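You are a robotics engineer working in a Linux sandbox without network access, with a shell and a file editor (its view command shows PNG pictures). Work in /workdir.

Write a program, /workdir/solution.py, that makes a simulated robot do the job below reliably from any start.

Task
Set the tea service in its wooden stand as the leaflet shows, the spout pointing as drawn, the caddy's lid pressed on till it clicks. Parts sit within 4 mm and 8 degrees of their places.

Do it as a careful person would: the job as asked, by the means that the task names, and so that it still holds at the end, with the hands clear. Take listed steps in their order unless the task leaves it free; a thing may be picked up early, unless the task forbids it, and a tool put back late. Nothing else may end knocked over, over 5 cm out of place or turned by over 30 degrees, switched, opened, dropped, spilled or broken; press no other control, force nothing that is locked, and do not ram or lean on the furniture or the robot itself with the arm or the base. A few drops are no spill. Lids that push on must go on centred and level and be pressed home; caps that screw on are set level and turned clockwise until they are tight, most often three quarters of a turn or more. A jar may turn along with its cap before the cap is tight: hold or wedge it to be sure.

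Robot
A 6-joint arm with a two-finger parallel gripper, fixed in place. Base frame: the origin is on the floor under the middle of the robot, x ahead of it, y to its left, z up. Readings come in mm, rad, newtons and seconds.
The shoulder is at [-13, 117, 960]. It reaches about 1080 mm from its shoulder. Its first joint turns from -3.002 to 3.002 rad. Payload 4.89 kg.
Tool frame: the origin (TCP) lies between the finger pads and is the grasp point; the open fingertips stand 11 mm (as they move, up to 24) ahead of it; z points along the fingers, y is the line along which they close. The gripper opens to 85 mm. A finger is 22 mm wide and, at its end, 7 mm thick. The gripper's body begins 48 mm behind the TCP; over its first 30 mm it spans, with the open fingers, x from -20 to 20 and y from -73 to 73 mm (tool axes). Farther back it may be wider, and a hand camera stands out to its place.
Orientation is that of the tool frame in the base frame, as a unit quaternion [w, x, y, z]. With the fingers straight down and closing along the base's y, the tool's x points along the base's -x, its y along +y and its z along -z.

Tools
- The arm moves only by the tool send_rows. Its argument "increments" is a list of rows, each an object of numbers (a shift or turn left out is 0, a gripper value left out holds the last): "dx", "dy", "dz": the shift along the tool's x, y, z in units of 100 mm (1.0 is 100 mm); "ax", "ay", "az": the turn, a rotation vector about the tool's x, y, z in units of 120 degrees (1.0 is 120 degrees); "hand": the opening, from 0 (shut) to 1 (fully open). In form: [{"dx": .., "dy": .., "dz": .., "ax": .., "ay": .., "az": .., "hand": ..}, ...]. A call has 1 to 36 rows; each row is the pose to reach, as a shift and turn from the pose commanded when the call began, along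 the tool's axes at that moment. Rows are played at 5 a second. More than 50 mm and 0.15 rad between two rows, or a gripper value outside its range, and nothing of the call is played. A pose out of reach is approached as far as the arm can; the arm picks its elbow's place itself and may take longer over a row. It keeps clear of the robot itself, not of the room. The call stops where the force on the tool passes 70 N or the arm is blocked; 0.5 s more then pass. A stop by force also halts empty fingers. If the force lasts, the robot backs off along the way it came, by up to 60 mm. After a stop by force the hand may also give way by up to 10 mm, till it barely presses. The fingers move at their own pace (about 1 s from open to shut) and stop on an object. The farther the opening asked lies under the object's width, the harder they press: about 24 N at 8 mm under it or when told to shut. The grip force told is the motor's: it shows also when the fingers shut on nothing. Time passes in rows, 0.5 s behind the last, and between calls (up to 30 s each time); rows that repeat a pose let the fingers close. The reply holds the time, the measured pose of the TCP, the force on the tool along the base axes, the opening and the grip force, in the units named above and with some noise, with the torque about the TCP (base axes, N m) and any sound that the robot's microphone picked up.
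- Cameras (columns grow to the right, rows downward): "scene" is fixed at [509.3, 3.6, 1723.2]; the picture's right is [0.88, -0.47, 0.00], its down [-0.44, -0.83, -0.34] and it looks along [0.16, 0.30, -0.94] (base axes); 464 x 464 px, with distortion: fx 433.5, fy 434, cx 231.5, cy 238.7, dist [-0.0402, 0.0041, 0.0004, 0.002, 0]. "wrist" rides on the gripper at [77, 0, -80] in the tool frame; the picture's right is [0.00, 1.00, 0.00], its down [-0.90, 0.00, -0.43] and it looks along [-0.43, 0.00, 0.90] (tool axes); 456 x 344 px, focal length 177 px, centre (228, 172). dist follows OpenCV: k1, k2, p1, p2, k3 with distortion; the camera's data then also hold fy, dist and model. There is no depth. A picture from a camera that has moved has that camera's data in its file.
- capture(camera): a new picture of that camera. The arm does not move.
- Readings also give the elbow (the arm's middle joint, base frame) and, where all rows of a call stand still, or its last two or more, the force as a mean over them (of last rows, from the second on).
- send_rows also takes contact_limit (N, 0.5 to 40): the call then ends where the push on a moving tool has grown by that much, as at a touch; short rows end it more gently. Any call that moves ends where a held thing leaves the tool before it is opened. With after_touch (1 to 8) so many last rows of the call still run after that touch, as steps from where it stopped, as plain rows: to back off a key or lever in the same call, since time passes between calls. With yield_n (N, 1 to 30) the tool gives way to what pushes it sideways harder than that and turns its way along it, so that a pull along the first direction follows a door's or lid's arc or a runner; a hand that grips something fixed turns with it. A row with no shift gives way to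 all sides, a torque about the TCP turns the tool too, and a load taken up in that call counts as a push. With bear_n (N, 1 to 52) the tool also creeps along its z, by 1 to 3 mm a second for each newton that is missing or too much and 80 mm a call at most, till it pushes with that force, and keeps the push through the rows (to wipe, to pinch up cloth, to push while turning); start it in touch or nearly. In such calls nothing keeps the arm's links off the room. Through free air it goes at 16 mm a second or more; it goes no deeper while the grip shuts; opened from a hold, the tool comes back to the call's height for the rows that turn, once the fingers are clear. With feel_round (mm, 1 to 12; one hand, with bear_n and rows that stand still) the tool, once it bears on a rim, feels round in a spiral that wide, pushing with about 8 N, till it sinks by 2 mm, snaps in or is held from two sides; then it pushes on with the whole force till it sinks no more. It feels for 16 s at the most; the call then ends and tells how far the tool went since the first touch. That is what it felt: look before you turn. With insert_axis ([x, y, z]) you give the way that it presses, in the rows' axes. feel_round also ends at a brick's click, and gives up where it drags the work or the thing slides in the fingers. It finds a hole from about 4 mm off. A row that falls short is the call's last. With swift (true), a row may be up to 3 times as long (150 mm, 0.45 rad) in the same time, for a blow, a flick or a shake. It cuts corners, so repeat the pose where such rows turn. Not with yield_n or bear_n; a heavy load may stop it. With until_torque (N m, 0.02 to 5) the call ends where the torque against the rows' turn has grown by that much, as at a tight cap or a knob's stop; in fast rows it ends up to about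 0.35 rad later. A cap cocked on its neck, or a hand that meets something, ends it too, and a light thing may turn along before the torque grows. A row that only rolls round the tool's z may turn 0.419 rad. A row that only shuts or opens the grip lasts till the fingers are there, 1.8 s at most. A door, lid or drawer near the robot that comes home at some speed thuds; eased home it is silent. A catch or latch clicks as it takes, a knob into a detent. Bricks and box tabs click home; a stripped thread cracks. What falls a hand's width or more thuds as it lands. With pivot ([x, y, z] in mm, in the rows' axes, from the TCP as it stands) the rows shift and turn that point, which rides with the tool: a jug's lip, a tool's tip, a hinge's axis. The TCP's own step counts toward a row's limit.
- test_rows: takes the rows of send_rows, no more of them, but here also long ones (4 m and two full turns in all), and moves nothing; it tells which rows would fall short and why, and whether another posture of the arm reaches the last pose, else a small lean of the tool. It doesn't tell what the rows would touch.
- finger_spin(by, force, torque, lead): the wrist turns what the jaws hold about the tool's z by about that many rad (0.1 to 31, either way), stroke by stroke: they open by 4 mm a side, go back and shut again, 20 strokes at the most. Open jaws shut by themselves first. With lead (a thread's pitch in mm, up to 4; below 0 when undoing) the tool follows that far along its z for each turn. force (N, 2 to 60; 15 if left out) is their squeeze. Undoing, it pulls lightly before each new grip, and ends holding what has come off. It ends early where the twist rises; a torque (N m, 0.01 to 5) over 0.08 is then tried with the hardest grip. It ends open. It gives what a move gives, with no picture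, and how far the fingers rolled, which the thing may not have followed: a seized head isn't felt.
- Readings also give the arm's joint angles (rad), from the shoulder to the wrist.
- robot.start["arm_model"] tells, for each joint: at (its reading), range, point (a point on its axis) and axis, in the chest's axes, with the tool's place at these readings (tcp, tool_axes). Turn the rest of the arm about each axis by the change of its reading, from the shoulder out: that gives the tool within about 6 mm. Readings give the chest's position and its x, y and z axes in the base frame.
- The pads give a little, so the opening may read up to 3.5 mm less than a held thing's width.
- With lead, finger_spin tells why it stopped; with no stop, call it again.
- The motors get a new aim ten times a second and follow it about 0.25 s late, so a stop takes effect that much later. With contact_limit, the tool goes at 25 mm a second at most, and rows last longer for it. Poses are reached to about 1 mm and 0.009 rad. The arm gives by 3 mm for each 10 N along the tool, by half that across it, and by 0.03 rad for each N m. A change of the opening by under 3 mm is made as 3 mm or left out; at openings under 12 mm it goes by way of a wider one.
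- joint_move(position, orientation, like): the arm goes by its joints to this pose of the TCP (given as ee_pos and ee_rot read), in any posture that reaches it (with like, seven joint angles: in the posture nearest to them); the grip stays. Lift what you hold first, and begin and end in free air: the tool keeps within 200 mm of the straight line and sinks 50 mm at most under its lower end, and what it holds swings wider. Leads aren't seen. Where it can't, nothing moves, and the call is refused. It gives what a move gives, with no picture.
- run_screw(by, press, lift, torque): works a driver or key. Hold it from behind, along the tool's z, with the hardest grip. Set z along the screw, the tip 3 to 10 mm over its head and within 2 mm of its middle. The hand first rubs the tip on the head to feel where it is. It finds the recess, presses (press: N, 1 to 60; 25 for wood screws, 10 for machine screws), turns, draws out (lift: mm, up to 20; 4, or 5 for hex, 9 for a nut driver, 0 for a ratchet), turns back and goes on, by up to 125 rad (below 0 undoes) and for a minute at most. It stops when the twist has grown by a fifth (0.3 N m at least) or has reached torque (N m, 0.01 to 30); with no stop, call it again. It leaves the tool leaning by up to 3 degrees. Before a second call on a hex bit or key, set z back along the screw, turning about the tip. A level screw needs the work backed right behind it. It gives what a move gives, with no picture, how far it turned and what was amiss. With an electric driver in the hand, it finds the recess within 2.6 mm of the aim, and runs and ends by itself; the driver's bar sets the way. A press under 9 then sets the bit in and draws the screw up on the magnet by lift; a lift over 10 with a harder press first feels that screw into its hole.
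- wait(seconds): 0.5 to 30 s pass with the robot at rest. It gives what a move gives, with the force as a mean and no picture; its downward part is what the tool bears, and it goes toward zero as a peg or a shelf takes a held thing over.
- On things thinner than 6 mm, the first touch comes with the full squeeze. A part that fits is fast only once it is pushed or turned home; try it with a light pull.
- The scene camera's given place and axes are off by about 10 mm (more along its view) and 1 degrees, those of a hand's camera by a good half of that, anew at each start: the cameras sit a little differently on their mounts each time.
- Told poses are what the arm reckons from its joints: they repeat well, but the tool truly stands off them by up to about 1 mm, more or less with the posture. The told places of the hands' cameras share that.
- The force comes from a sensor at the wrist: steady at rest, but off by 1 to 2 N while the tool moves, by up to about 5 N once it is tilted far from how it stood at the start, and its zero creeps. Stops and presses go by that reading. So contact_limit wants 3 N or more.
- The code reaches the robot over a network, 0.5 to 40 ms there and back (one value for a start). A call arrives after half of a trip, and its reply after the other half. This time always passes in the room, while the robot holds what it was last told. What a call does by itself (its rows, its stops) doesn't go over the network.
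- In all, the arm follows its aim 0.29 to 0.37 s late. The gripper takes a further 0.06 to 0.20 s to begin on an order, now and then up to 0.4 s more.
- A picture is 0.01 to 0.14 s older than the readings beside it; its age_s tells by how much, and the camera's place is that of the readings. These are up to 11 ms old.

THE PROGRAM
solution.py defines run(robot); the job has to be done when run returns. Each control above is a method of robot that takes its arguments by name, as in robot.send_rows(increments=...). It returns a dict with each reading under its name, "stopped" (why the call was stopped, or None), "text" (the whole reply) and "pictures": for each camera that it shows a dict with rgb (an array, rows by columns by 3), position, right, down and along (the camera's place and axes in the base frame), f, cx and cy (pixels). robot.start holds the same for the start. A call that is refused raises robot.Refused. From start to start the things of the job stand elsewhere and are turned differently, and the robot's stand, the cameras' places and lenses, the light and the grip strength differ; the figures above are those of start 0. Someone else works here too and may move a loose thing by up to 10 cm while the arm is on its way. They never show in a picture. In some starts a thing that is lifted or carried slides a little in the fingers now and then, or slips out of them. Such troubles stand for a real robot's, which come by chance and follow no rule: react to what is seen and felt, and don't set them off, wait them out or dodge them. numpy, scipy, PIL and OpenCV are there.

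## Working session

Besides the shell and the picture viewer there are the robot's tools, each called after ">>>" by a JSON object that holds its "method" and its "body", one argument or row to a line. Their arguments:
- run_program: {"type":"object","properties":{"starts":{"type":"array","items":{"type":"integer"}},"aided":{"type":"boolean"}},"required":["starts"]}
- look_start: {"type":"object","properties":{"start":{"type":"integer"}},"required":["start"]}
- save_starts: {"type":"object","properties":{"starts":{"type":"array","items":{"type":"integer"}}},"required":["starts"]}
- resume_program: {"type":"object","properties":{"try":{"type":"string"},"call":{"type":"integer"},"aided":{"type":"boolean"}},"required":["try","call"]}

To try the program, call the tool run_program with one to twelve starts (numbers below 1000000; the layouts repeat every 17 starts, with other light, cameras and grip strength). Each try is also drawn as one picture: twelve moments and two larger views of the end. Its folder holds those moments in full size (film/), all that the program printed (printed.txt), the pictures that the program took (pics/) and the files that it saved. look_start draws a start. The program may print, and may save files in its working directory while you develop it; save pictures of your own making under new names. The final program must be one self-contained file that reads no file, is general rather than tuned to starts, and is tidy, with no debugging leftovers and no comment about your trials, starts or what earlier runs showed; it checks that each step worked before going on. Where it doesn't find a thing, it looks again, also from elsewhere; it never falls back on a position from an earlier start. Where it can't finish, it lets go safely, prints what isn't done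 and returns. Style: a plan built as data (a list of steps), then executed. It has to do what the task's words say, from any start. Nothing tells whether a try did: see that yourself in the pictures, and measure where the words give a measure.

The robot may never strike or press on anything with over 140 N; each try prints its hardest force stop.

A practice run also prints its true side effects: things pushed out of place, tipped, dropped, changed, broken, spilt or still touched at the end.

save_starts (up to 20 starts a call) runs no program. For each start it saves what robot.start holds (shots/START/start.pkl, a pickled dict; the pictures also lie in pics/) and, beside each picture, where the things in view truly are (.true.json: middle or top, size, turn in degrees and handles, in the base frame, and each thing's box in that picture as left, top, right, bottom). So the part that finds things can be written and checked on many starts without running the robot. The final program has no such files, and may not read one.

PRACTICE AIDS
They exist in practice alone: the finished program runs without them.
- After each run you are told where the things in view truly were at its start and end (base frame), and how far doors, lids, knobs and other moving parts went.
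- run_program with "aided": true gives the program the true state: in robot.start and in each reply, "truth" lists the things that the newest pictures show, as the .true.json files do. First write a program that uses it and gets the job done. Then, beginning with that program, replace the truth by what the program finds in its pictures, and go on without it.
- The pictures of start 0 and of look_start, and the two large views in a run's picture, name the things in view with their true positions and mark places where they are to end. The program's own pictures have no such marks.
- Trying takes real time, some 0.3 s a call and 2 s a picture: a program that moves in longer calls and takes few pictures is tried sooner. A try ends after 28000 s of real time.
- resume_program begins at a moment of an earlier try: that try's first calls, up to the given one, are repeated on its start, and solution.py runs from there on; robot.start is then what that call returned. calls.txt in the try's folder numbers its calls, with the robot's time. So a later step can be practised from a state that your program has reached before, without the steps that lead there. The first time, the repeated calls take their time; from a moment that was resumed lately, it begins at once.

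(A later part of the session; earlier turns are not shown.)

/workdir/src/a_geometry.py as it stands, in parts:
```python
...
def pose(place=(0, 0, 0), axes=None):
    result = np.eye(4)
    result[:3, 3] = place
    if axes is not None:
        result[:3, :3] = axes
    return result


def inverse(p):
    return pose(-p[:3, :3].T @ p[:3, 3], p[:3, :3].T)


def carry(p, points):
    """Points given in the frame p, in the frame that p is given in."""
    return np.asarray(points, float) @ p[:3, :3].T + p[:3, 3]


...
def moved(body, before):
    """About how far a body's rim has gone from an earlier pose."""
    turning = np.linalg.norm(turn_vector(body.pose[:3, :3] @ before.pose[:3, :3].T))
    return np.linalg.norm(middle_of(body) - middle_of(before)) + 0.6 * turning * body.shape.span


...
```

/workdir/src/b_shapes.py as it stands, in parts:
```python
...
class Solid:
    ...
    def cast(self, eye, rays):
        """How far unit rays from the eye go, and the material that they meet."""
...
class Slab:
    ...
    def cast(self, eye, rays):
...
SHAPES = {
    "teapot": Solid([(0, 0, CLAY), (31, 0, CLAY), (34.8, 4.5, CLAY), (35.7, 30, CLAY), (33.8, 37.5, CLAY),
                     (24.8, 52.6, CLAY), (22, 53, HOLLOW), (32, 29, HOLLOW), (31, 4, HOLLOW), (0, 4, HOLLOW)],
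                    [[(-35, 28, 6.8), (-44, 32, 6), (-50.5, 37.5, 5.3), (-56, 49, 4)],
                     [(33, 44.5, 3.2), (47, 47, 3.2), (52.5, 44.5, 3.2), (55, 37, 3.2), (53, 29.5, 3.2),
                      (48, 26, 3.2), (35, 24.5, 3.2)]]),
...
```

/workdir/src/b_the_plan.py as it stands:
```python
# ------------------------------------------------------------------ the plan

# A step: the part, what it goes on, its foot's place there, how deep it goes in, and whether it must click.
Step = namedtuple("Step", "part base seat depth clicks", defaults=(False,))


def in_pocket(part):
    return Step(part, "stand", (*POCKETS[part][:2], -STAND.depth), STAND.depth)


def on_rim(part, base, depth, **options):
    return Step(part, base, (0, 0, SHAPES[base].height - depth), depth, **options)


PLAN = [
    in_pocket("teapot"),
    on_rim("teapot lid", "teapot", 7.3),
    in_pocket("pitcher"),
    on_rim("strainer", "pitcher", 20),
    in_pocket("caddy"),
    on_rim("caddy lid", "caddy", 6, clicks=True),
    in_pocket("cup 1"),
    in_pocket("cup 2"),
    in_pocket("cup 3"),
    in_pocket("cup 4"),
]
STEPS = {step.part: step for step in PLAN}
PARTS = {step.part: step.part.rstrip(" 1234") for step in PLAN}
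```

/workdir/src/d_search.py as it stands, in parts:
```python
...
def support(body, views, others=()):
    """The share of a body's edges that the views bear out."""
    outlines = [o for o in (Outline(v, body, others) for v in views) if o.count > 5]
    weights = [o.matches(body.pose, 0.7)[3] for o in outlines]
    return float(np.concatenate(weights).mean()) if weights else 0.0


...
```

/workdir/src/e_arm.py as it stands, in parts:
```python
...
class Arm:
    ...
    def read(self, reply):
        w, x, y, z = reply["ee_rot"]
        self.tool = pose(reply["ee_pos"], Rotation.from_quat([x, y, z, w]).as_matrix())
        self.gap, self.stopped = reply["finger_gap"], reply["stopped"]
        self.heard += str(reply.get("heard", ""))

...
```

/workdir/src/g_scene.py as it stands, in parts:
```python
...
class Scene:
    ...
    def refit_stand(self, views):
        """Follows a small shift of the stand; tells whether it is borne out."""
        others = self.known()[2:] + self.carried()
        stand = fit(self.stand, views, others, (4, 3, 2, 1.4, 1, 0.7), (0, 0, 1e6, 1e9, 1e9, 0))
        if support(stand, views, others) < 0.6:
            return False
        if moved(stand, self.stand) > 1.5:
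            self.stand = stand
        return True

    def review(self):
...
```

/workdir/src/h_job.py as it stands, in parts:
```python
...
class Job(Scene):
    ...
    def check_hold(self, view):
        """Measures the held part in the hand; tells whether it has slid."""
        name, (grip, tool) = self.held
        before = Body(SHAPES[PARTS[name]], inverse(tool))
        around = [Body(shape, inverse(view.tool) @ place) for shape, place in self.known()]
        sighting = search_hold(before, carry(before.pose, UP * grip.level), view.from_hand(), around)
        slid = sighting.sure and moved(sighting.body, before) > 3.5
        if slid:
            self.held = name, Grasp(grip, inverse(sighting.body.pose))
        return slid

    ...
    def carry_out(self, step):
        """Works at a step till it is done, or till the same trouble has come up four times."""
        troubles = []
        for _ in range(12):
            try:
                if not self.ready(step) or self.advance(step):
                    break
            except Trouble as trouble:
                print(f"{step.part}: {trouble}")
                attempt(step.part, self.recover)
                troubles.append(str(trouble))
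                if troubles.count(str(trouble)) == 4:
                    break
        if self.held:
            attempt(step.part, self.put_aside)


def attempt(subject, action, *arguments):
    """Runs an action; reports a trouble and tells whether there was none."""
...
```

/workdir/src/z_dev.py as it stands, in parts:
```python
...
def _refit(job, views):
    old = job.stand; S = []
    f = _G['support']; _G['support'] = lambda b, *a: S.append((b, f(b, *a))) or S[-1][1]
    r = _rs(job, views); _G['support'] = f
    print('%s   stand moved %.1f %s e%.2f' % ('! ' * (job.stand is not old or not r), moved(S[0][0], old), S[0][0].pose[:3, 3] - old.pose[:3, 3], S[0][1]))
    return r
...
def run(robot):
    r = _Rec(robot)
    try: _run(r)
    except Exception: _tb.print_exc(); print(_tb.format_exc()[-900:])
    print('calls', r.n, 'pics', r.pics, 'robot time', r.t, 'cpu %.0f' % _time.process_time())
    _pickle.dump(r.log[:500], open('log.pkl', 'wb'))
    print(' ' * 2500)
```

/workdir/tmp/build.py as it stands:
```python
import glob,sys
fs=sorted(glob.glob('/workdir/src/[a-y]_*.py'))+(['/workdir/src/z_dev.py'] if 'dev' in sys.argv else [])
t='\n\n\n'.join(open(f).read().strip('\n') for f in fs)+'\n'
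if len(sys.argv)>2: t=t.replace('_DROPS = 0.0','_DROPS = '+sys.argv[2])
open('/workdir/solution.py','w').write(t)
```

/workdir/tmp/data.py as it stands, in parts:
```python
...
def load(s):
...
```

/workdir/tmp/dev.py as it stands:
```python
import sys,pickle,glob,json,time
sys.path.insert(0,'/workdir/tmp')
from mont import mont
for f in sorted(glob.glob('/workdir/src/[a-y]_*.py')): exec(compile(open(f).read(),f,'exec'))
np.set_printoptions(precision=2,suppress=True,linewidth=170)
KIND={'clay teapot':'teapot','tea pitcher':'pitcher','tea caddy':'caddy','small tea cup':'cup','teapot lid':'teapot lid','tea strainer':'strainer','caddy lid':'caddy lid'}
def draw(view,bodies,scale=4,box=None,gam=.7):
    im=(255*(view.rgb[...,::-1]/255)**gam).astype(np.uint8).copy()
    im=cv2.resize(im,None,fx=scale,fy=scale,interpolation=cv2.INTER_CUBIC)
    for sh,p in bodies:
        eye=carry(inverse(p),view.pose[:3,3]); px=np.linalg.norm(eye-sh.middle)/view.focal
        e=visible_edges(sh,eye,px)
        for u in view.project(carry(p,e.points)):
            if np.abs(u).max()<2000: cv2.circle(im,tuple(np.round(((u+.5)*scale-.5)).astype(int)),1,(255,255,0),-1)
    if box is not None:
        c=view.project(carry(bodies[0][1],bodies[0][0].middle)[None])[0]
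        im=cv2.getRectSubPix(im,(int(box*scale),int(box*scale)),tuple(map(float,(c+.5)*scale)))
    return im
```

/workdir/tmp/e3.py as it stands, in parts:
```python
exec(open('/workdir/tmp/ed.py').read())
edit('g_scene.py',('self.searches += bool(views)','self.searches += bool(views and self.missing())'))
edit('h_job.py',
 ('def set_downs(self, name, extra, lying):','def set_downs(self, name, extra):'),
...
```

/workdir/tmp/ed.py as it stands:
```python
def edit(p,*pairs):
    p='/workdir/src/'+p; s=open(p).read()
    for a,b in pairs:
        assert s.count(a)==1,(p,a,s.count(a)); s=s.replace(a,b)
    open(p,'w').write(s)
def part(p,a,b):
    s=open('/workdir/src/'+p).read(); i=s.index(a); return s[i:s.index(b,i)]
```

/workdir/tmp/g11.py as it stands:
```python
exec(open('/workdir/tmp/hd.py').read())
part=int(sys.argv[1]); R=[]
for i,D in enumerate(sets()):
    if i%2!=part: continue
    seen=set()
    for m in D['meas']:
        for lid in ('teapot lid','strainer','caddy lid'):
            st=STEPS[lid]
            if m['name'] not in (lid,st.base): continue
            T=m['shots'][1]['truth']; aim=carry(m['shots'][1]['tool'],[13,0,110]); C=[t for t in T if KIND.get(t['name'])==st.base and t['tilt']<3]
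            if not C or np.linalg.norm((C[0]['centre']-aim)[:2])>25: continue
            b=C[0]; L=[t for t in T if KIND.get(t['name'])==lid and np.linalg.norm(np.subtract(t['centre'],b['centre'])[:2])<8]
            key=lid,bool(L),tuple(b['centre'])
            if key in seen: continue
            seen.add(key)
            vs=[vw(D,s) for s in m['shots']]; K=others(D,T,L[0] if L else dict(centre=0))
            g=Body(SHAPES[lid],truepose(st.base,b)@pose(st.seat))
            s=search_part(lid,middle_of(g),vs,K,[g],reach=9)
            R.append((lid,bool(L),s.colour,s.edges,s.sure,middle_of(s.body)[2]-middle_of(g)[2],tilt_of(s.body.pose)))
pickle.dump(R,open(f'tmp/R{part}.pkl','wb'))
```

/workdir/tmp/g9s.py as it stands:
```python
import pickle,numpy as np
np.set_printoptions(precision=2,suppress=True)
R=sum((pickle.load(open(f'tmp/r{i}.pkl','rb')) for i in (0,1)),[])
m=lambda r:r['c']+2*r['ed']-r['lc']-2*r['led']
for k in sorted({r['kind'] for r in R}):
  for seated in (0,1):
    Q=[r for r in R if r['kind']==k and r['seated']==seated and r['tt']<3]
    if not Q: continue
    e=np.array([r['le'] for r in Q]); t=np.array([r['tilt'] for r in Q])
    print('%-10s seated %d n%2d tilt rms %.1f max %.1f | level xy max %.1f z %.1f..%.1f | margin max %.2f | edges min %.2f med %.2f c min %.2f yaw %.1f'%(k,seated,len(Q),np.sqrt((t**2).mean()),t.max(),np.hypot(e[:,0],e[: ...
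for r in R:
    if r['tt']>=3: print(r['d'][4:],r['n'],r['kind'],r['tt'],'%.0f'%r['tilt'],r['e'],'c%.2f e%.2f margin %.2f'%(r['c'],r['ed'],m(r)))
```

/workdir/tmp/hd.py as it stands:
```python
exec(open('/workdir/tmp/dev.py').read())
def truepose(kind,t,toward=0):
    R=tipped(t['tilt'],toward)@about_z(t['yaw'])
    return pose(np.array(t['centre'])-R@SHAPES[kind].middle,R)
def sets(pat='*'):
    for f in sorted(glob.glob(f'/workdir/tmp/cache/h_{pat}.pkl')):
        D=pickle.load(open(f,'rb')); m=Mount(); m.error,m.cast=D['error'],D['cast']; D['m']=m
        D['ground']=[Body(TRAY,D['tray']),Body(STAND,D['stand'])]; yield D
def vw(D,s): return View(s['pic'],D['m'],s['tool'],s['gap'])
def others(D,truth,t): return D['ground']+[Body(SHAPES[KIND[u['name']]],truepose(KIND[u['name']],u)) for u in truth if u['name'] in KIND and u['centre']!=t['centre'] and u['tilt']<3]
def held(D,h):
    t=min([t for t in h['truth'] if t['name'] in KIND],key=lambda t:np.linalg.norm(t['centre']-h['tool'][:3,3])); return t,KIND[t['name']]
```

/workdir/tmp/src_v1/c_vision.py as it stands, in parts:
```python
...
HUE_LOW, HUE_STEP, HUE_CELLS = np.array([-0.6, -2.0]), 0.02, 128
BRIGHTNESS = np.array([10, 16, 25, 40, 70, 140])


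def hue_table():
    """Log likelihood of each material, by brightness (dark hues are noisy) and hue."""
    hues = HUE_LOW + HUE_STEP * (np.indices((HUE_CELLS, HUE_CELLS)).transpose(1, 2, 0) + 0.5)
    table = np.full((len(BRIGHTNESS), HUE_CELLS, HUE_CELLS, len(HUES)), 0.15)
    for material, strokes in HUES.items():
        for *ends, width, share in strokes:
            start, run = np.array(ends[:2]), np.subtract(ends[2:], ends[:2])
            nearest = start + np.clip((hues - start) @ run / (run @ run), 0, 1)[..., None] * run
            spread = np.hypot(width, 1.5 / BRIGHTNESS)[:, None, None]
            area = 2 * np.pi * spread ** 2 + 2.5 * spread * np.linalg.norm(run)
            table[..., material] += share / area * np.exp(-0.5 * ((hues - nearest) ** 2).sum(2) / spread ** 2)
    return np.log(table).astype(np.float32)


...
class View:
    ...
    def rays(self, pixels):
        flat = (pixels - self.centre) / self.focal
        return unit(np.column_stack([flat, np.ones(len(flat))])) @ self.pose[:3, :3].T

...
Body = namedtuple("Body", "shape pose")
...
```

View /workdir/tmp/v.png

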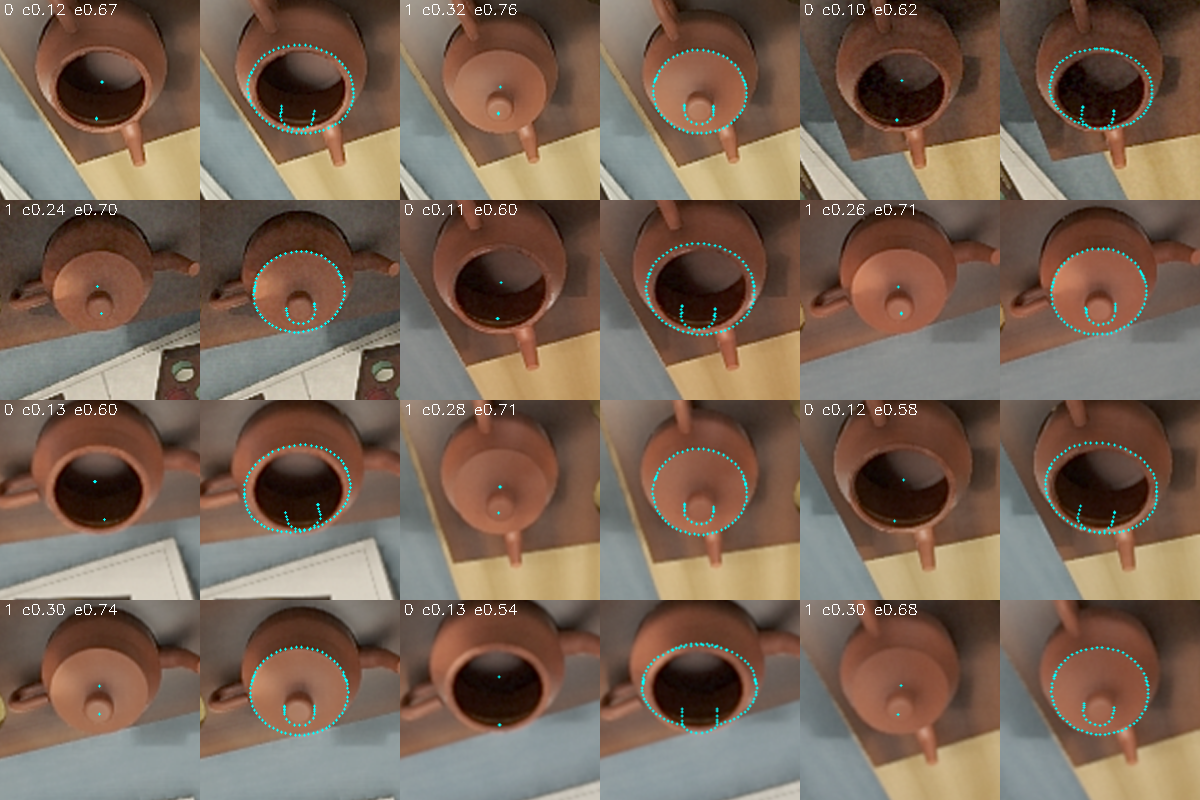

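```bash
cd /workdir; export OMP_NUM_THREADS=1 OPENBLAS_NUM_THREADS=1; cat > tmp/g13.py <<'E'
exec(open('/workdir/tmp/hd.py').read())
for i,D in enumerate(sets()):
    H={CLAY:np.zeros(6),HOLLOW:np.zeros(6)}
    for m in D['meas']:
        if m['name'] not in ('teapot','teapot lid'): continue
        for s in m['shots']:
            T=s['truth']; v=vw(D,s); B=[Body(SHAPES[KIND[t['name']]],truepose(KIND[t['name']],t)) for t in T if KIND.get(t['name']) in('teapot','teapot lid') and t['tilt']<3]
            r,c=np.mgrid[0:344:2,0:456:2]; r,c=r.ravel(),c.ravel(); rays=v.rays(np.column_stack([c,r])); eye=v.pose[:3,3]
            d=np.full(len(r),np.inf); M=np.zeros(len(r),int)
            for sh,p in B:
                o=carry(p,sh.middle)-eye; near=np.flatnonzero(o@o-(rays@o)**2<sh.span**2)
                f,mm=sh.cast(carry(inverse(p),eye),rays[near]@p[:3,:3]); k=f<d[near]; d[near[k]]=f[k]; M[near[k]]=mm[k]
            for k in H: H[k]+=np.bincount(v.shade[r,c][(M==k)&(v.free[r,c]>0)],minlength=6)
    print(D['d'],*[(h/max(h.sum(),1)).round(2) for h in H.values()])
E
python tmp/g13.py
```

```text
009_start1 [0.01 0.02 0.06 0.33 0.53 0.05] [0.63 0.14 0.07 0.12 0.04 0.  ]
009_start2 [0.03 0.04 0.17 0.47 0.29 0.  ] [0.77 0.09 0.07 0.06 0.   0.  ]
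009_start3 [0.01 0.03 0.09 0.38 0.48 0.01] [0.57 0.2  0.1  0.13 0.   0.  ]
009_start4 [0.   0.02 0.06 0.31 0.61 0.01] [0.57 0.1  0.11 0.19 0.03 0.  ]
010_start10 [0.01 0.03 0.1  0.39 0.45 0.02] [0.71 0.1  0.1  0.08 0.   0.  ]
010_start11 [0.   0.01 0.04 0.26 0.61 0.07] [0.59 0.13 0.15 0.12 0.01 0.  ]
010_start12 [0.02 0.04 0.18 0.41 0.35 0.  ] [0.77 0.07 0.07 0.08 0.   0.  ]
010_start13 [0.02 0.03 0.12 0.37 0.42 0.04] [0.58 0.25 0.09 0.07 0.01 0.  ]
010_start14 [0. 0. 0. 0. 0. 0.] [0. 0. 0. 0. 0. 0.]
010_start15 [0.04 0.07 0.3  0.43 0.15 0.  ] [0.82 0.09 0.09 0.   0.   0.  ]
010_start16 [0.01 0.02 0.08 0.37 0.46 0.06] [0.62 0.13 0.09 0.13 0.02 0.  ]
010_start5 [0.01 0.02 0.08 0.34 0.52 0.03] [0.53 0.2  0.14 0.11 0.02 0.  ]
010_start6 [0.01 0.02 0.12 0.49 0.35 0.01] [0.64 0.18 0.13 0.05 0.01 0.  ]
010_start7 [0.   0.01 0.08 0.34 0.54 0.02] [0.55 0.14 0.13 0.13 0.05 0.  ]
010_start8 [0.01 0.02 0.07 0.4  0.49 0.  ] [0.64 0.11 0.11 0.12 0.03 0.  ]
010_start9 [0.01 0.01 0.1  0.36 0.44 0.07] [0.63 0.19 0.09 0.07 0.01 0.  ]
```

```bash
cd /workdir; export OMP_NUM_THREADS=1 OPENBLAS_NUM_THREADS=1; cat > tmp/e4.py <<'E'
exec(open('/workdir/tmp/ed.py').read())
edit('c_vision.py',('''BRIGHTNESS = np.array([10, 16, 25, 40, 70, 140])
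''','''BRIGHTNESS = np.array([10, 16, 25, 40, 70, 140])
SHADES = {CLAY: (0.3, 0.5, 1, 1, 1, 1), HOLLOW: (6, 2.5, 1, 0.5, 0.15, 0.1)}
'''),('''(2) / spread ** 2)
    return np.log''','''(2) / spread ** 2)
        table[..., material] *= np.reshape(SHADES.get(material, 1), (-1, 1, 1))
    return np.log'''),
('"""Log likelihood of each material, by brightness (dark hues are noisy) and hue."""','"""Log likelihood of each material, by brightness (dark hues are noisy, hollows are dark) and hue."""'))
E
python tmp/e4.py; cat > tmp/g11s.py <<'E'
import pickle,numpy as np
np.set_printoptions(precision=2,suppress=True)
R=sum((pickle.load(open(f'/workdir/tmp/R{i}.pkl','rb')) for i in (0,1)),[])
for lid in ('teapot lid','strainer','caddy lid'):
    for there in (0,1):
        a=np.array([r[2:] for r in R if r[:2]==(lid,there)],float)
        print(lid,there,len(a),'accepted',int(((a[:,2]>0)&(a[:,3]>-8)).sum()),'min',a.min(0),'max',a.max(0))
E
(python tmp/g11.py 0; python tmp/g9.py 0 teapot,caddy,"teapot lid") & (python tmp/g11.py 1; python tmp/g9.py 1 teapot,caddy,"teapot lid"); wait; python tmp/g11s.py; python tmp/g9s.py
```

```text
teapot lid 0 29 accepted 0 min [-0.65  0.46  0.   -7.33  3.52] max [-0.24  0.68  0.    9.74 21.95]
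teapot lid 1 14 accepted 14 min [ 0.49  0.68  1.   -0.38  1.64] max [0.65 0.76 1.   1.39 4.55]
strainer 0 29 accepted 0 min [ -0.55   0.35   0.   -10.38   1.3 ] max [ -0.3    0.59   0.    18.68 179.31]
strainer 1 16 accepted 16 min [ 0.21  0.7   1.   -0.66  0.7 ] max [0.51 0.81 1.   1.56 1.48]
caddy lid 0 33 accepted 0 min [ -0.76   0.54   0.   -12.22   0.68] max [ -0.46   0.76   0.    -2.48 173.04]
caddy lid 1 25 accepted 25 min [ 0.7   0.71  1.   -2.89  0.22] max [0.88 0.83 1.   1.12 3.36]
caddy      seated 0 n17 tilt rms 0.3 max 0.5 | level xy max 1.1 z -1.1..0.7 | margin max 0.02 | edges min 0.63 med 0.80 c min 0.46 yaw 0.0
caddy      seated 1 n16 tilt rms 1.0 max 1.8 | level xy max 1.2 z -0.7..1.3 | margin max 0.04 | edges min 0.67 med 0.77 c min 0.42 yaw 0.0
teapot     seated 0 n13 tilt rms 0.8 max 1.2 | level xy max 1.6 z -1.5..0.3 | margin max 0.02 | edges min 0.71 med 0.75 c min 0.86 yaw 1.0
teapot     seated 1 n16 tilt rms 0.8 max 1.3 | level xy max 1.5 z 0.2..2.5 | margin max 0.02 | edges min 0.66 med 0.75 c min 0.73 yaw 0.7
teapot lid seated 0 n16 tilt rms 2.2 max 3.0 | level xy max 1.4 z -1.0..1.1 | margin max 0.03 | edges min 0.73 med 0.77 c min 0.96 yaw 0.0
teapot lid seated 1 n14 tilt rms 2.8 max 4.5 | level xy max 1.0 z -0.2..1.9 | margin max 0.05 | edges min 0.66 med 0.72 c min 0.48 yaw 0.0
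start3 24 teapot 18 17 [-0.25 -0.41  0.88] c0.96 e0.77 margin 0.87
start14 24 teapot 15 15 [-0.08 -0.47  0.42] c0.96 e0.78 margin 0.89
start14 94 teapot lid 19 18 [-0.25 -0.21 -0.65] c0.99 e0.80 margin 0.62
start14 336 teapot 14 15 [-1.25 -1.35  0.6 ] c0.95 e0.79 margin 0.89
start14 406 teapot lid 18 18 [ 0.41 -0.03 -0.84] c0.99 e0.80 margin 0.55
start4 24 teapot 18 18 [-0.63 -0.24  1.87] c0.96 e0.76 margin 0.95
start7 43 teapot lid 19 18 [ 0.18 -0.6   0.05] c0.97 e0.78 margin 0.54
```

```bash
cd /workdir; export OMP_NUM_THREADS=1 OPENBLAS_NUM_THREADS=1; sed -i 's/_pickle.dump(r.log\[:500\]/_pickle.dump(r.log[:700] + r.log[700:][-12:]/' src/z_dev.py; df -h /workdir | tail -1; du -sh runs; python tmp/build.py dev 0.3; python -c "exec(open('solution.py').read())"
```

```text
/dev/vda        252G  5.3G   76G   7% /
3.3G	runs
```

>>> {"method": "run_program", "body": {
  "starts": [120,121,122,128],
  "aided": true
}}

```text
start 120: the program ran to its end; ended at 701 s after 320 calls; force stops 0; side effects: none; picture: runs/017_start120/film.png
truly, at the start (base frame, mm): wooden tea stand middle [800.0, 248.0, 760.0], turned -90.0 degrees; clay teapot middle [864.0, 542.0, 771.0], turned -90.0 degrees; tea pitcher middle [783.0, 48.0, 775.0], turned -6.0 degrees; tea caddy middle [850.0, 65.0, 775.0], turned -90.0 degrees; small tea cup middle [729.0, 514.0, 763.0], turned -135.0 degrees; small tea cup middle [602.0, 500.0, 763.0], turned -74.0 degrees; small tea cup middle [655.0, 425.0, 763.0], turned -90.0 degrees; small tea cup middle [678.0, 54.0, 763.0], turned -147.0 degrees; teapot lid middle [635.0, 232.0, 758.0], turned 101.0 degrees; tea strainer middle [651.0, 338.0, 758.0], turned 149.0 degrees; caddy lid middle [668.0, 153.0,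 753.0], turned -84.0 degrees
truly, at the end (base frame, mm): wooden tea stand middle [800.0, 248.0, 760.0], turned -90.0 degrees; clay teapot middle [833.0, 315.0, 787.0], turned -93.0 degrees; tea pitcher middle [836.0, 212.0, 791.0], turned -14.0 degrees; tea caddy middle [837.0, 144.0, 791.0], turned -130.0 degrees; small tea cup middle [750.0, 351.0, 779.0], turned -137.0 degrees; small tea cup middle [750.0, 215.0, 779.0], turned -73.0 degrees; small tea cup middle [751.0, 283.0, 779.0], turned -77.0 degrees; small tea cup middle [751.0, 147.0, 779.0], turned -136.0 degrees; teapot lid middle [833.0, 315.0, 820.0], turned 106.0 degrees; tea strainer middle [836.0, 213.0, 817.0], turned 152.0 degrees; caddy lid middle [837.0, 144.0, 824.0], turned -114.0 degrees; tea things board middle [750.0, 280.0, 739.0], turned -90.0 degrees; tea service leaflet middle [1063.0, 336.0, 868.0], turned -88.0 degrees

start 121: the program ran to its end; ended at 976 s after 457 calls; force stops 0; side effects: none; picture: runs/017_start121/film.png
truly, at the start (base frame, mm): wooden tea stand middle [777.0, 255.0, 760.0], turned -99.0 degrees; clay teapot middle [778.0, 505.0, 771.0], turned -90.0 degrees; tea pitcher middle [717.0, 55.0, 775.0], turned -100.0 degrees; tea caddy middle [809.0, 36.0, 775.0], turned 155.0 degrees; small tea cup middle [676.0, 478.0, 763.0], turned -69.0 degrees; small tea cup middle [508.0, 501.0, 756.0], turned -79.0 degrees; small tea cup middle [558.0, 424.0, 763.0], turned 93.0 degrees; small tea cup middle [636.0, 16.0, 763.0], turned 101.0 degrees; teapot lid middle [600.0, 230.0, 758.0], turned -90.0 degrees; tea strainer middle [570.0, 320.0, 758.0], turned 165.0 degrees; caddy lid middle [553.0, 145.0, 753.0], turned -120.0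 degrees; tea things board middle [699.0, 275.0, 739.0], turned -90.0 degrees
truly, at the end (base frame, mm): wooden tea stand middle [778.0, 255.0, 760.0], turned -99.0 degrees; clay teapot middle [822.0, 316.0, 787.0], turned -98.0 degrees; tea pitcher middle [808.0, 214.0, 791.0], turned -82.0 degrees; tea caddy middle [799.0, 148.0, 791.0], turned -168.0 degrees; small tea cup middle [744.0, 363.0, 779.0], turned -99.0 degrees; small tea cup middle [723.0, 230.0, 779.0], turned 116.0 degrees; small tea cup middle [734.0, 296.0, 779.0], turned 101.0 degrees; small tea cup middle [714.0, 162.0, 779.0], turned 68.0 degrees; teapot lid middle [821.0, 317.0, 820.0], turned -97.0 degrees; tea strainer middle [808.0, 215.0, 817.0], turned 154.0 degrees; caddy lid middle [799.0, 148.0, 824.0], turned -101.0 degrees; tea things board middle [699.0, 275.0, 739.0], turned -90.0 degrees; tea service leaflet middle [1027.0, 287.0, 868.0], turned -83.0 degrees

start 122: the program ran to its end; ended at 572 s after 266 calls; force stops 0; side effects: none; picture: runs/017_start122/film.png
truly, at the start (base frame, mm): wooden tea stand middle [755.0, 280.0, 760.0], turned -90.0 degrees; clay teapot middle [840.0, 588.0, 769.0], turned -122.0 degrees; tea pitcher middle [714.0, 92.0, 775.0], turned -90.0 degrees; tea caddy middle [795.0, 28.0, 775.0], turned 120.0 degrees; small tea cup middle [685.0, 500.0, 763.0], turned -90.0 degrees; small tea cup middle [561.0, 577.0, 763.0], turned -69.0 degrees; small tea cup middle [565.0, 434.0, 763.0], turned 151.0 degrees; small tea cup middle [564.0, 25.0, 763.0], turned 78.0 degrees; teapot lid middle [620.0, 201.0, 758.0], turned -29.0 degrees; tea strainer middle [600.0, 295.0, 758.0], turned 177.0 degrees; caddy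 lid middle [538.0, 107.0, 751.0], turned -83.0 degrees; tea things board middle [700.0, 280.0, 739.0], turned -90.0 degrees
truly, at the end (base frame, mm): wooden tea stand middle [755.0, 280.0, 760.0], turned -90.0 degrees; clay teapot middle [788.0, 347.0, 787.0], turned -90.0 degrees; tea pitcher middle [791.0, 243.0, 791.0], turned -73.0 degrees; tea caddy middle [790.0, 176.0, 791.0], turned -139.0 degrees; small tea cup middle [705.0, 382.0, 779.0], turned -92.0 degrees; small tea cup middle [704.0, 245.0, 779.0], turned -72.0 degrees; small tea cup middle [705.0, 314.0, 779.0], turned 166.0 degrees; small tea cup middle [705.0, 177.0, 779.0], turned 92.0 degrees; teapot lid middle [787.0, 347.0, 820.0], turned -24.0 degrees; tea strainer middle [791.0, 243.0, 817.0], turned 179.0 degrees; caddy lid middle [790.0, 176.0, 824.0], turned -66.0 degrees; tea things board middle [700.0, 280.0, 739.0], turned -90.0 degrees; tea service leaflet middle [1062.0, 227.0, 868.0], turned -105.0 degrees

start 128: the program ran to its end; ended at 795 s after 356 calls; force stops 0; side effects: none; picture: runs/017_start128/film.png
truly, at the start (base frame, mm): wooden tea stand middle [799.0, 212.0, 760.0], turned 87.0 degrees; clay teapot middle [780.0, 459.0, 771.0], turned -90.0 degrees; tea pitcher middle [621.0, 64.0, 775.0], turned -168.0 degrees; tea caddy middle [779.0, -14.0, 775.0], turned 88.0 degrees; small tea cup middle [854.0, 525.0, 763.0], turned -171.0 degrees; small tea cup middle [509.0, 471.0, 756.0], turned -92.0 degrees; small tea cup middle [618.0, 348.0, 763.0], turned -90.0 degrees; small tea cup middle [629.0, -34.0, 763.0], turned -50.0 degrees; teapot lid middle [551.0, 156.0, 758.0], turned 122.0 degrees; tea strainer middle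 [600.0, 280.0, 758.0], turned -90.0 degrees; caddy lid middle [666.0, 157.0, 753.0], turned 83.0 degrees
truly, at the end (base frame, mm): wooden tea stand middle [799.0, 212.0, 760.0], turned 87.0 degrees; clay teapot middle [763.0, 148.0, 787.0], turned 87.0 degrees; tea pitcher middle [765.0, 250.0, 791.0], turned -147.0 degrees; tea caddy middle [770.0, 316.0, 791.0], turned 134.0 degrees; small tea cup middle [856.0, 311.0, 779.0], turned -138.0 degrees; small tea cup middle [847.0, 174.0, 779.0], turned -154.0 degrees; small tea cup middle [851.0, 243.0, 779.0], turned -87.0 degrees; small tea cup middle [843.0, 108.0, 779.0], turned -45.0 degrees; teapot lid middle [763.0, 148.0, 820.0], turned 118.0 degrees; tea strainer middle [765.0, 250.0, 817.0], turned -102.0 degrees; caddy lid middle [770.0, 316.0, 824.0], turned 111.0 degrees; tea things board middle [700.0, 230.0, 739.0], turned -90.0 degrees
```

```bash
cd /workdir; export OMP_NUM_THREADS=1 OPENBLAS_NUM_THREADS=1; python tmp/chk.py 017 150 | sed 's/ F \[[^]]*\]//; s/mount.*//' | grep -v "missing \[\]\|its way (PRACTICE"; grep -h "grasp lv [13][19]" runs/017*/printed.txt
```

```text
== 017_start120 ('OK', np.float64(1.4)) calls 316 pics 108 robot time 700.9 cpu 198 snap@ {'bear_n': 22}
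   !     #30 {} at [843.4, 408.7, 844.1] gap 6.8 PRACTICE DROP 
   teapot lid: the grip missed
   !     #144 {} at [665.9, 328.4, 821.6] gap 0.0 PRACTICE DROP 
   ! SLID #192   in hand gap 45.1 moved [0.4 0.  3.1] turn [-0.1  1.2  0.1] c0.38 e0.74 err [-0.2  0.1  0.6] truetilt 1
== 017_start121 ('OK', np.float64(2.0)) calls 445 pics 152 robot time 976.4 cpu 219 snap@ {'bear_n': 22}
   ! SLID #31   in hand gap 71.6 moved [ 1.9  0.1 -2.4] turn [ 0.1 -0.6  0.9] c0.84 e0.77 err [-2.1  0.   2.3] truetilt 0
   ! SLID #128   in hand gap 44.8 moved [1.1 0.  3.8] turn [-0.   0.6  0. ] c0.92 e0.72 err [-0.9 -0.9  1.3] truetilt 0
   !     #137 {'bear_n': 10, 'feel_round': 5} at [796.9, 149.0, 851.2] gap 44.8 stopped in row 7: it sank and bears again, or is held 
   !     #139 {} at [796.7, 148.9, 875.0] gap 0.0 PRACTICE DROP 
   !     #176 {} at [712.3, 417.9, 837.6] gap 0.0 PRACTICE DROP 
   !     #208 {} at [703.2, 458.1, 834.7] gap 0.0 stopped in row 6: the held thing left the tool; the commanded pose is now the measu
   cup 1: the arm was stopped on its way (stopped in row 6: the held thing left the tool; the commanded pose is now the measured one)
   !     #274 {} at [679.7, 267.4, 854.5] gap 0.0 PRACTICE DROP 
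   cup 3: it has moved
   !     #336 {} at [686.0, 114.3, 839.3] gap 0.0 PRACTICE DROP 
   !     #364 {} at [680.2, 67.3, 827.9] gap 0.0 PRACTICE DROP 
   !    stand moved 5.5 [4.5 2.6 0. ] e0.67
   !    stand moved 3.8 [ 1.1 -3.4 -0. ] e0.65
   !     #404 {'bear_n': 10, 'feel_round': 5} at [715.0, 163.9, 801.3] gap 44.4 stopped in row 7: it sank and bears again, or is held 
   !     #417 {} at [719.3, 161.4, 843.1] gap 0.0 PRACTICE DROP 
   !    stand moved 4.3 [-4.3  0.6  0. ] e0.74
== 017_start122 ('OK', np.float64(1.4)) calls 262 pics 87 robot time 571.6 cpu 154 snap@ {'bear_n': 22}
   !     #87 {} at [790.4, 243.1, 881.4] gap 0.0 PRACTICE DROP 
   !     #111 {} at [791.7, 138.2, 870.5] gap 0.0 PRACTICE DROP 
== 017_start128 ('OK', np.float64(1.8)) calls 346 pics 115 robot time 795.0 cpu 198 snap@ {'bear_n': 16}
   !     #30 {} at [779.3, 440.2, 810.6] gap 56.4 PRACTICE DROP 
   !     #32 {} at [779.2, 440.2, 844.1] gap 18.0 stopped in row 3: the held thing left the tool; the commanded pose is now the meas
   teapot: the arm was stopped on its way (stopped in row 3: the held thing left the tool; the commanded pose is now the measured one)
   ! UNSURE #35   in hand gap 0.0 moved [ 0.2  0.  -0.2] turn [-0.   2.3  0.1] c-0.76 e0.26 err [ -16.3 -291.6   45.8] truetilt 0
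   !     #153 {} at [769.0, 315.9, 882.5] gap 0.0 PRACTICE DROP 
   !     #189 {} at [804.5, 81.1, 863.4] gap 0.0 PRACTICE DROP 
   !     #237 {} at [812.9, 198.8, 896.2] gap 0.0 PRACTICE DROP 
   !     #303 {} at [852.9, 387.5, 843.2] gap 0.0 PRACTICE DROP 
```

```bash
cd /workdir; export OMP_NUM_THREADS=1 OPENBLAS_NUM_THREADS=1; grep -B3 -A5 "grip missed" runs/017_start120/printed.txt | cut -c1-170; cat tmp/g6.py tmp/g6s.py; grep -h "stand moved" runs/017*/printed.txt runs/011*/printed.txt | awk '{for(i=1;i<=NF;i++) if($i=="moved") print $(i+1), $NF}' | sort -n | tail -12
```

```text
#67 t189 measure teapot True at [832.4 315.2 788.5] tilt 1 c0.78 e0.73 err [-0.6  0.2  1.5] truetilt 0 SEAT [-0.7 -0.5  2.2] yaw -3
#71 t198 measure teapot lid True at [635.  232.4 758.1] tilt 3 c0.98 e0.74 err [0.  0.4 0.1] truetilt 0 
   grasp lv 25 w 15 pitch 0 pick lean 0 roll -9 str 510 crowd 1.3 | put lean 0 roll 1 cost 0.0 cpu 1.6
teapot lid: the grip missed
   stand moved 0.3 [-0.2 -0.3 -0. ] e0.82
#88 t230 measure teapot lid False at [654.3 217.7 771.1] tilt 54 c0.61 e0.46 err [-9.7 -5.3 13.1] truetilt 0 
#88 reviewed
! #96 search cpu 9 missing [] mount [-2.7 -0.5 -9.9]
#100 t260 measure teapot lid True at [664.1 223.9 758. ] tilt 1 c0.98 e0.77 err [0.1 0.9 0. ] truetilt 0 
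exec(open('/workdir/tmp/hd.py').read())
part=int(sys.argv[1]); rng=np.random.default_rng(part); R=[]
for i,D in enumerate(sets()):
    if i%2!=part: continue
    for h in D['hand']:
        t,kind=held(D,h); I=inverse(h['tool']); v=vw(D,h).from_hand()
        if t['tilt']>2: continue
        K=[Body(s,I@p) for s,p in others(D,h['truth'],t)]
        true=Body(SHAPES[kind],I@truepose(kind,dict(t,tilt=0))); piv=carry(true.pose,UP*GRIPS[kind].level)
        for mode in range(3):
            d=np.array([rng.uniform(-1,1),0,rng.uniform(-1,1)]); a=0
            if mode==1: d+=v.pose[:3,:3]@[0,0,0]+h['tool'][2,:3]*[1,0,1]*rng.choice([-1,1])*rng.uniform(4,12)
            if mode==2: a=rng.choice([-1,1])*rng.uniform(.1,.3); d*=3
            before=Body(true.shape,pose(piv+d,turn([0,a,0]))@shifted(true.pose,-piv))
            s=search_hold(before,piv+d,v,K); slid=s.sure and moved(s.body,before)>3.5; b=s.body if slid else before
            e=h['tool'][:3,:3]@(b.pose[:3,3]-true.pose[:3,3]); tl=np.degrees(turn_vector(b.pose[:3,:3]@true.pose[:3,:3].T))[1]
            R.append((kind,mode,slid,np.hypot(*e[:2]),e[2],tl,lean_of(h['tool'])))
pickle.dump(R,open(f'tmp/r{part}.pkl','wb'))
import pickle,numpy as np
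np.set_printoptions(precision=1,suppress=True)
R=sum((pickle.load(open(f'tmp/r{i}.pkl','rb')) for i in (0,1)),[])
for mode in range(3):
  for k in sorted({r[0] for r in R}):
    a=np.array([r[2:] for r in R if r[0]==k and r[1]==mode],float); b=a[(a[:,1]>3.5)|(abs(a[:,2])>4)|(abs(a[:,3])>7)]
    print(mode,k,len(a),'slid',int(a[:,0].sum()),'bad',len(b),*b[:3])
1.0 e0.82
1.0 e0.83
1.1 e0.70
1.1 e0.76
1.1 e0.76
1.1 e0.78
1.1 e0.81
1.1 e0.82
1.1 e0.83
3.8 e0.65
4.3 e0.74
5.5 e0.67
```

```bash
cd /workdir; export OMP_NUM_THREADS=1 OPENBLAS_NUM_THREADS=1; sed -i 's/GRIPS\[kind\].level/GRIPS[kind][0].level/; s/^part=int(sys.argv\[1\]); rng/IN_PADS=(float(sys.argv[2]),)+IN_PADS[1:]\npart=int(sys.argv[1]); rng/' tmp/g6.py; cat > tmp/g6s.py <<'E'
import pickle,numpy as np
np.set_printoptions(precision=1,suppress=True)
R=sum((pickle.load(open(f'tmp/r{i}.pkl','rb')) for i in (0,1)),[])
for mode in range(3):
  o=[]
  for k in sorted({r[0] for r in R}):
    a=np.array([r[2:] for r in R if r[0]==k and r[1]==mode],float); b=a[(a[:,1]>3.5)|(abs(a[:,2])>4)|(abs(a[:,3])>7)]
    o.append('%s %d/%d bad %d xy %.1f'%(k[:3]+k[-1],a[:,0].sum(),len(a),len(b),np.sqrt((a[:,1]**2).mean())))
  print(mode,' | '.join(o))
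E
for x in 1 20; do python tmp/g6.py 0 $x & python tmp/g6.py 1 $x; wait; echo x $x; python tmp/g6s.py; done
```

```text
x 1
0 cady 0/16 bad 0 xy 0.6 | cadd 0/16 bad 0 xy 0.6 | cupp 0/68 bad 0 xy 0.6 | pitr 0/16 bad 0 xy 0.7 | strr 0/17 bad 0 xy 0.7 | teat 3/19 bad 0 xy 0.8 | tead 0/14 bad 0 xy 0.7
1 cady 16/16 bad 0 xy 0.5 | cadd 14/16 bad 1 xy 1.1 | cupp 60/68 bad 6 xy 1.0 | pitr 15/16 bad 2 xy 1.8 | strr 15/17 bad 2 xy 0.8 | teat 17/19 bad 2 xy 1.4 | tead 12/14 bad 3 xy 0.9
2 cady 16/16 bad 0 xy 0.6 | cadd 13/16 bad 3 xy 1.7 | cupp 58/68 bad 9 xy 2.3 | pitr 16/16 bad 1 xy 2.1 | strr 15/17 bad 2 xy 1.9 | teat 18/19 bad 2 xy 2.1 | tead 7/14 bad 8 xy 2.9
x 20
0 cady 0/16 bad 0 xy 0.6 | cadd 0/16 bad 0 xy 0.6 | cupp 1/68 bad 0 xy 0.6 | pitr 0/16 bad 0 xy 0.7 | strr 0/17 bad 0 xy 0.7 | teat 1/19 bad 0 xy 0.6 | tead 2/14 bad 0 xy 0.6
1 cady 16/16 bad 0 xy 0.7 | cadd 16/16 bad 0 xy 1.1 | cupp 62/68 bad 7 xy 2.1 | pitr 15/16 bad 2 xy 1.5 | strr 16/17 bad 1 xy 1.2 | teat 17/19 bad 2 xy 1.6 | tead 13/14 bad 1 xy 0.6
2 cady 16/16 bad 0 xy 0.6 | cadd 12/16 bad 4 xy 2.2 | cupp 57/68 bad 9 xy 2.4 | pitr 16/16 bad 1 xy 1.7 | strr 13/17 bad 5 xy 2.5 | teat 18/19 bad 2 xy 2.0 | tead 8/14 bad 7 xy 2.5
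```

```bash
cd /workdir; export OMP_NUM_THREADS=1 OPENBLAS_NUM_THREADS=1; cat > tmp/e5.py <<'E'
exec(open('/workdir/tmp/ed.py').read())
edit('g_scene.py',('''        if support(stand, views, others) < 0.6:
            return False
        if moved(stand, self.stand) > 1.5:
            self.stand = stand
        return True
''','''        before, after = (support(body, views, others) for body in (self.stand, stand))
        if after > max(0.6, before + 0.06) and moved(stand, self.stand) > 1.5:
            self.stand = stand
        return max(before, after) > 0.6
'''))
edit('h_job.py',('moved(sighting.body, before) > 3.5','moved(sighting.body, before) > 2.5 + 0.04 * before.shape.span'),
 ('                attempt(step.part, self.recover)\n','                attempt(step.part, self.recover) or attempt(step.part, self.recover)\n'))
edit('z_dev.py',("""    print('%s   stand moved %.1f %s e%.2f' % ('! ' * (job.stand is not old or not r), moved(S[0][0], old), S[0][0].pose[:3, 3] - old.pose[:3, 3], S[0][1]))""",
 """    print('%s   stand moved %.1f %s e%.2f -> %.2f' % ('! ' * int(job.stand is not old or not r or moved(S[1][0], old) > 1.5), moved(S[1][0], old), S[1][0].pose[:3, 3] - old.pose[:3, 3], S[0][1], S[1][1]))"""))
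E
python tmp/e5.py; python tmp/build.py dev 0.3; cat > tmp/ck.sh <<'E'
cd /workdir; python tmp/chk.py $1 ${2:-140} | sed 's/ F \[[^]]*\]//; s/mount.*//; s/np.float64//; s/stopped in row [0-9]*: //; s/; the comm.*//; s/  */ /g' | grep -v "missing \[\]\|its way (PRACTICE\|its way (the held"
E
```

```text
(no output)
```

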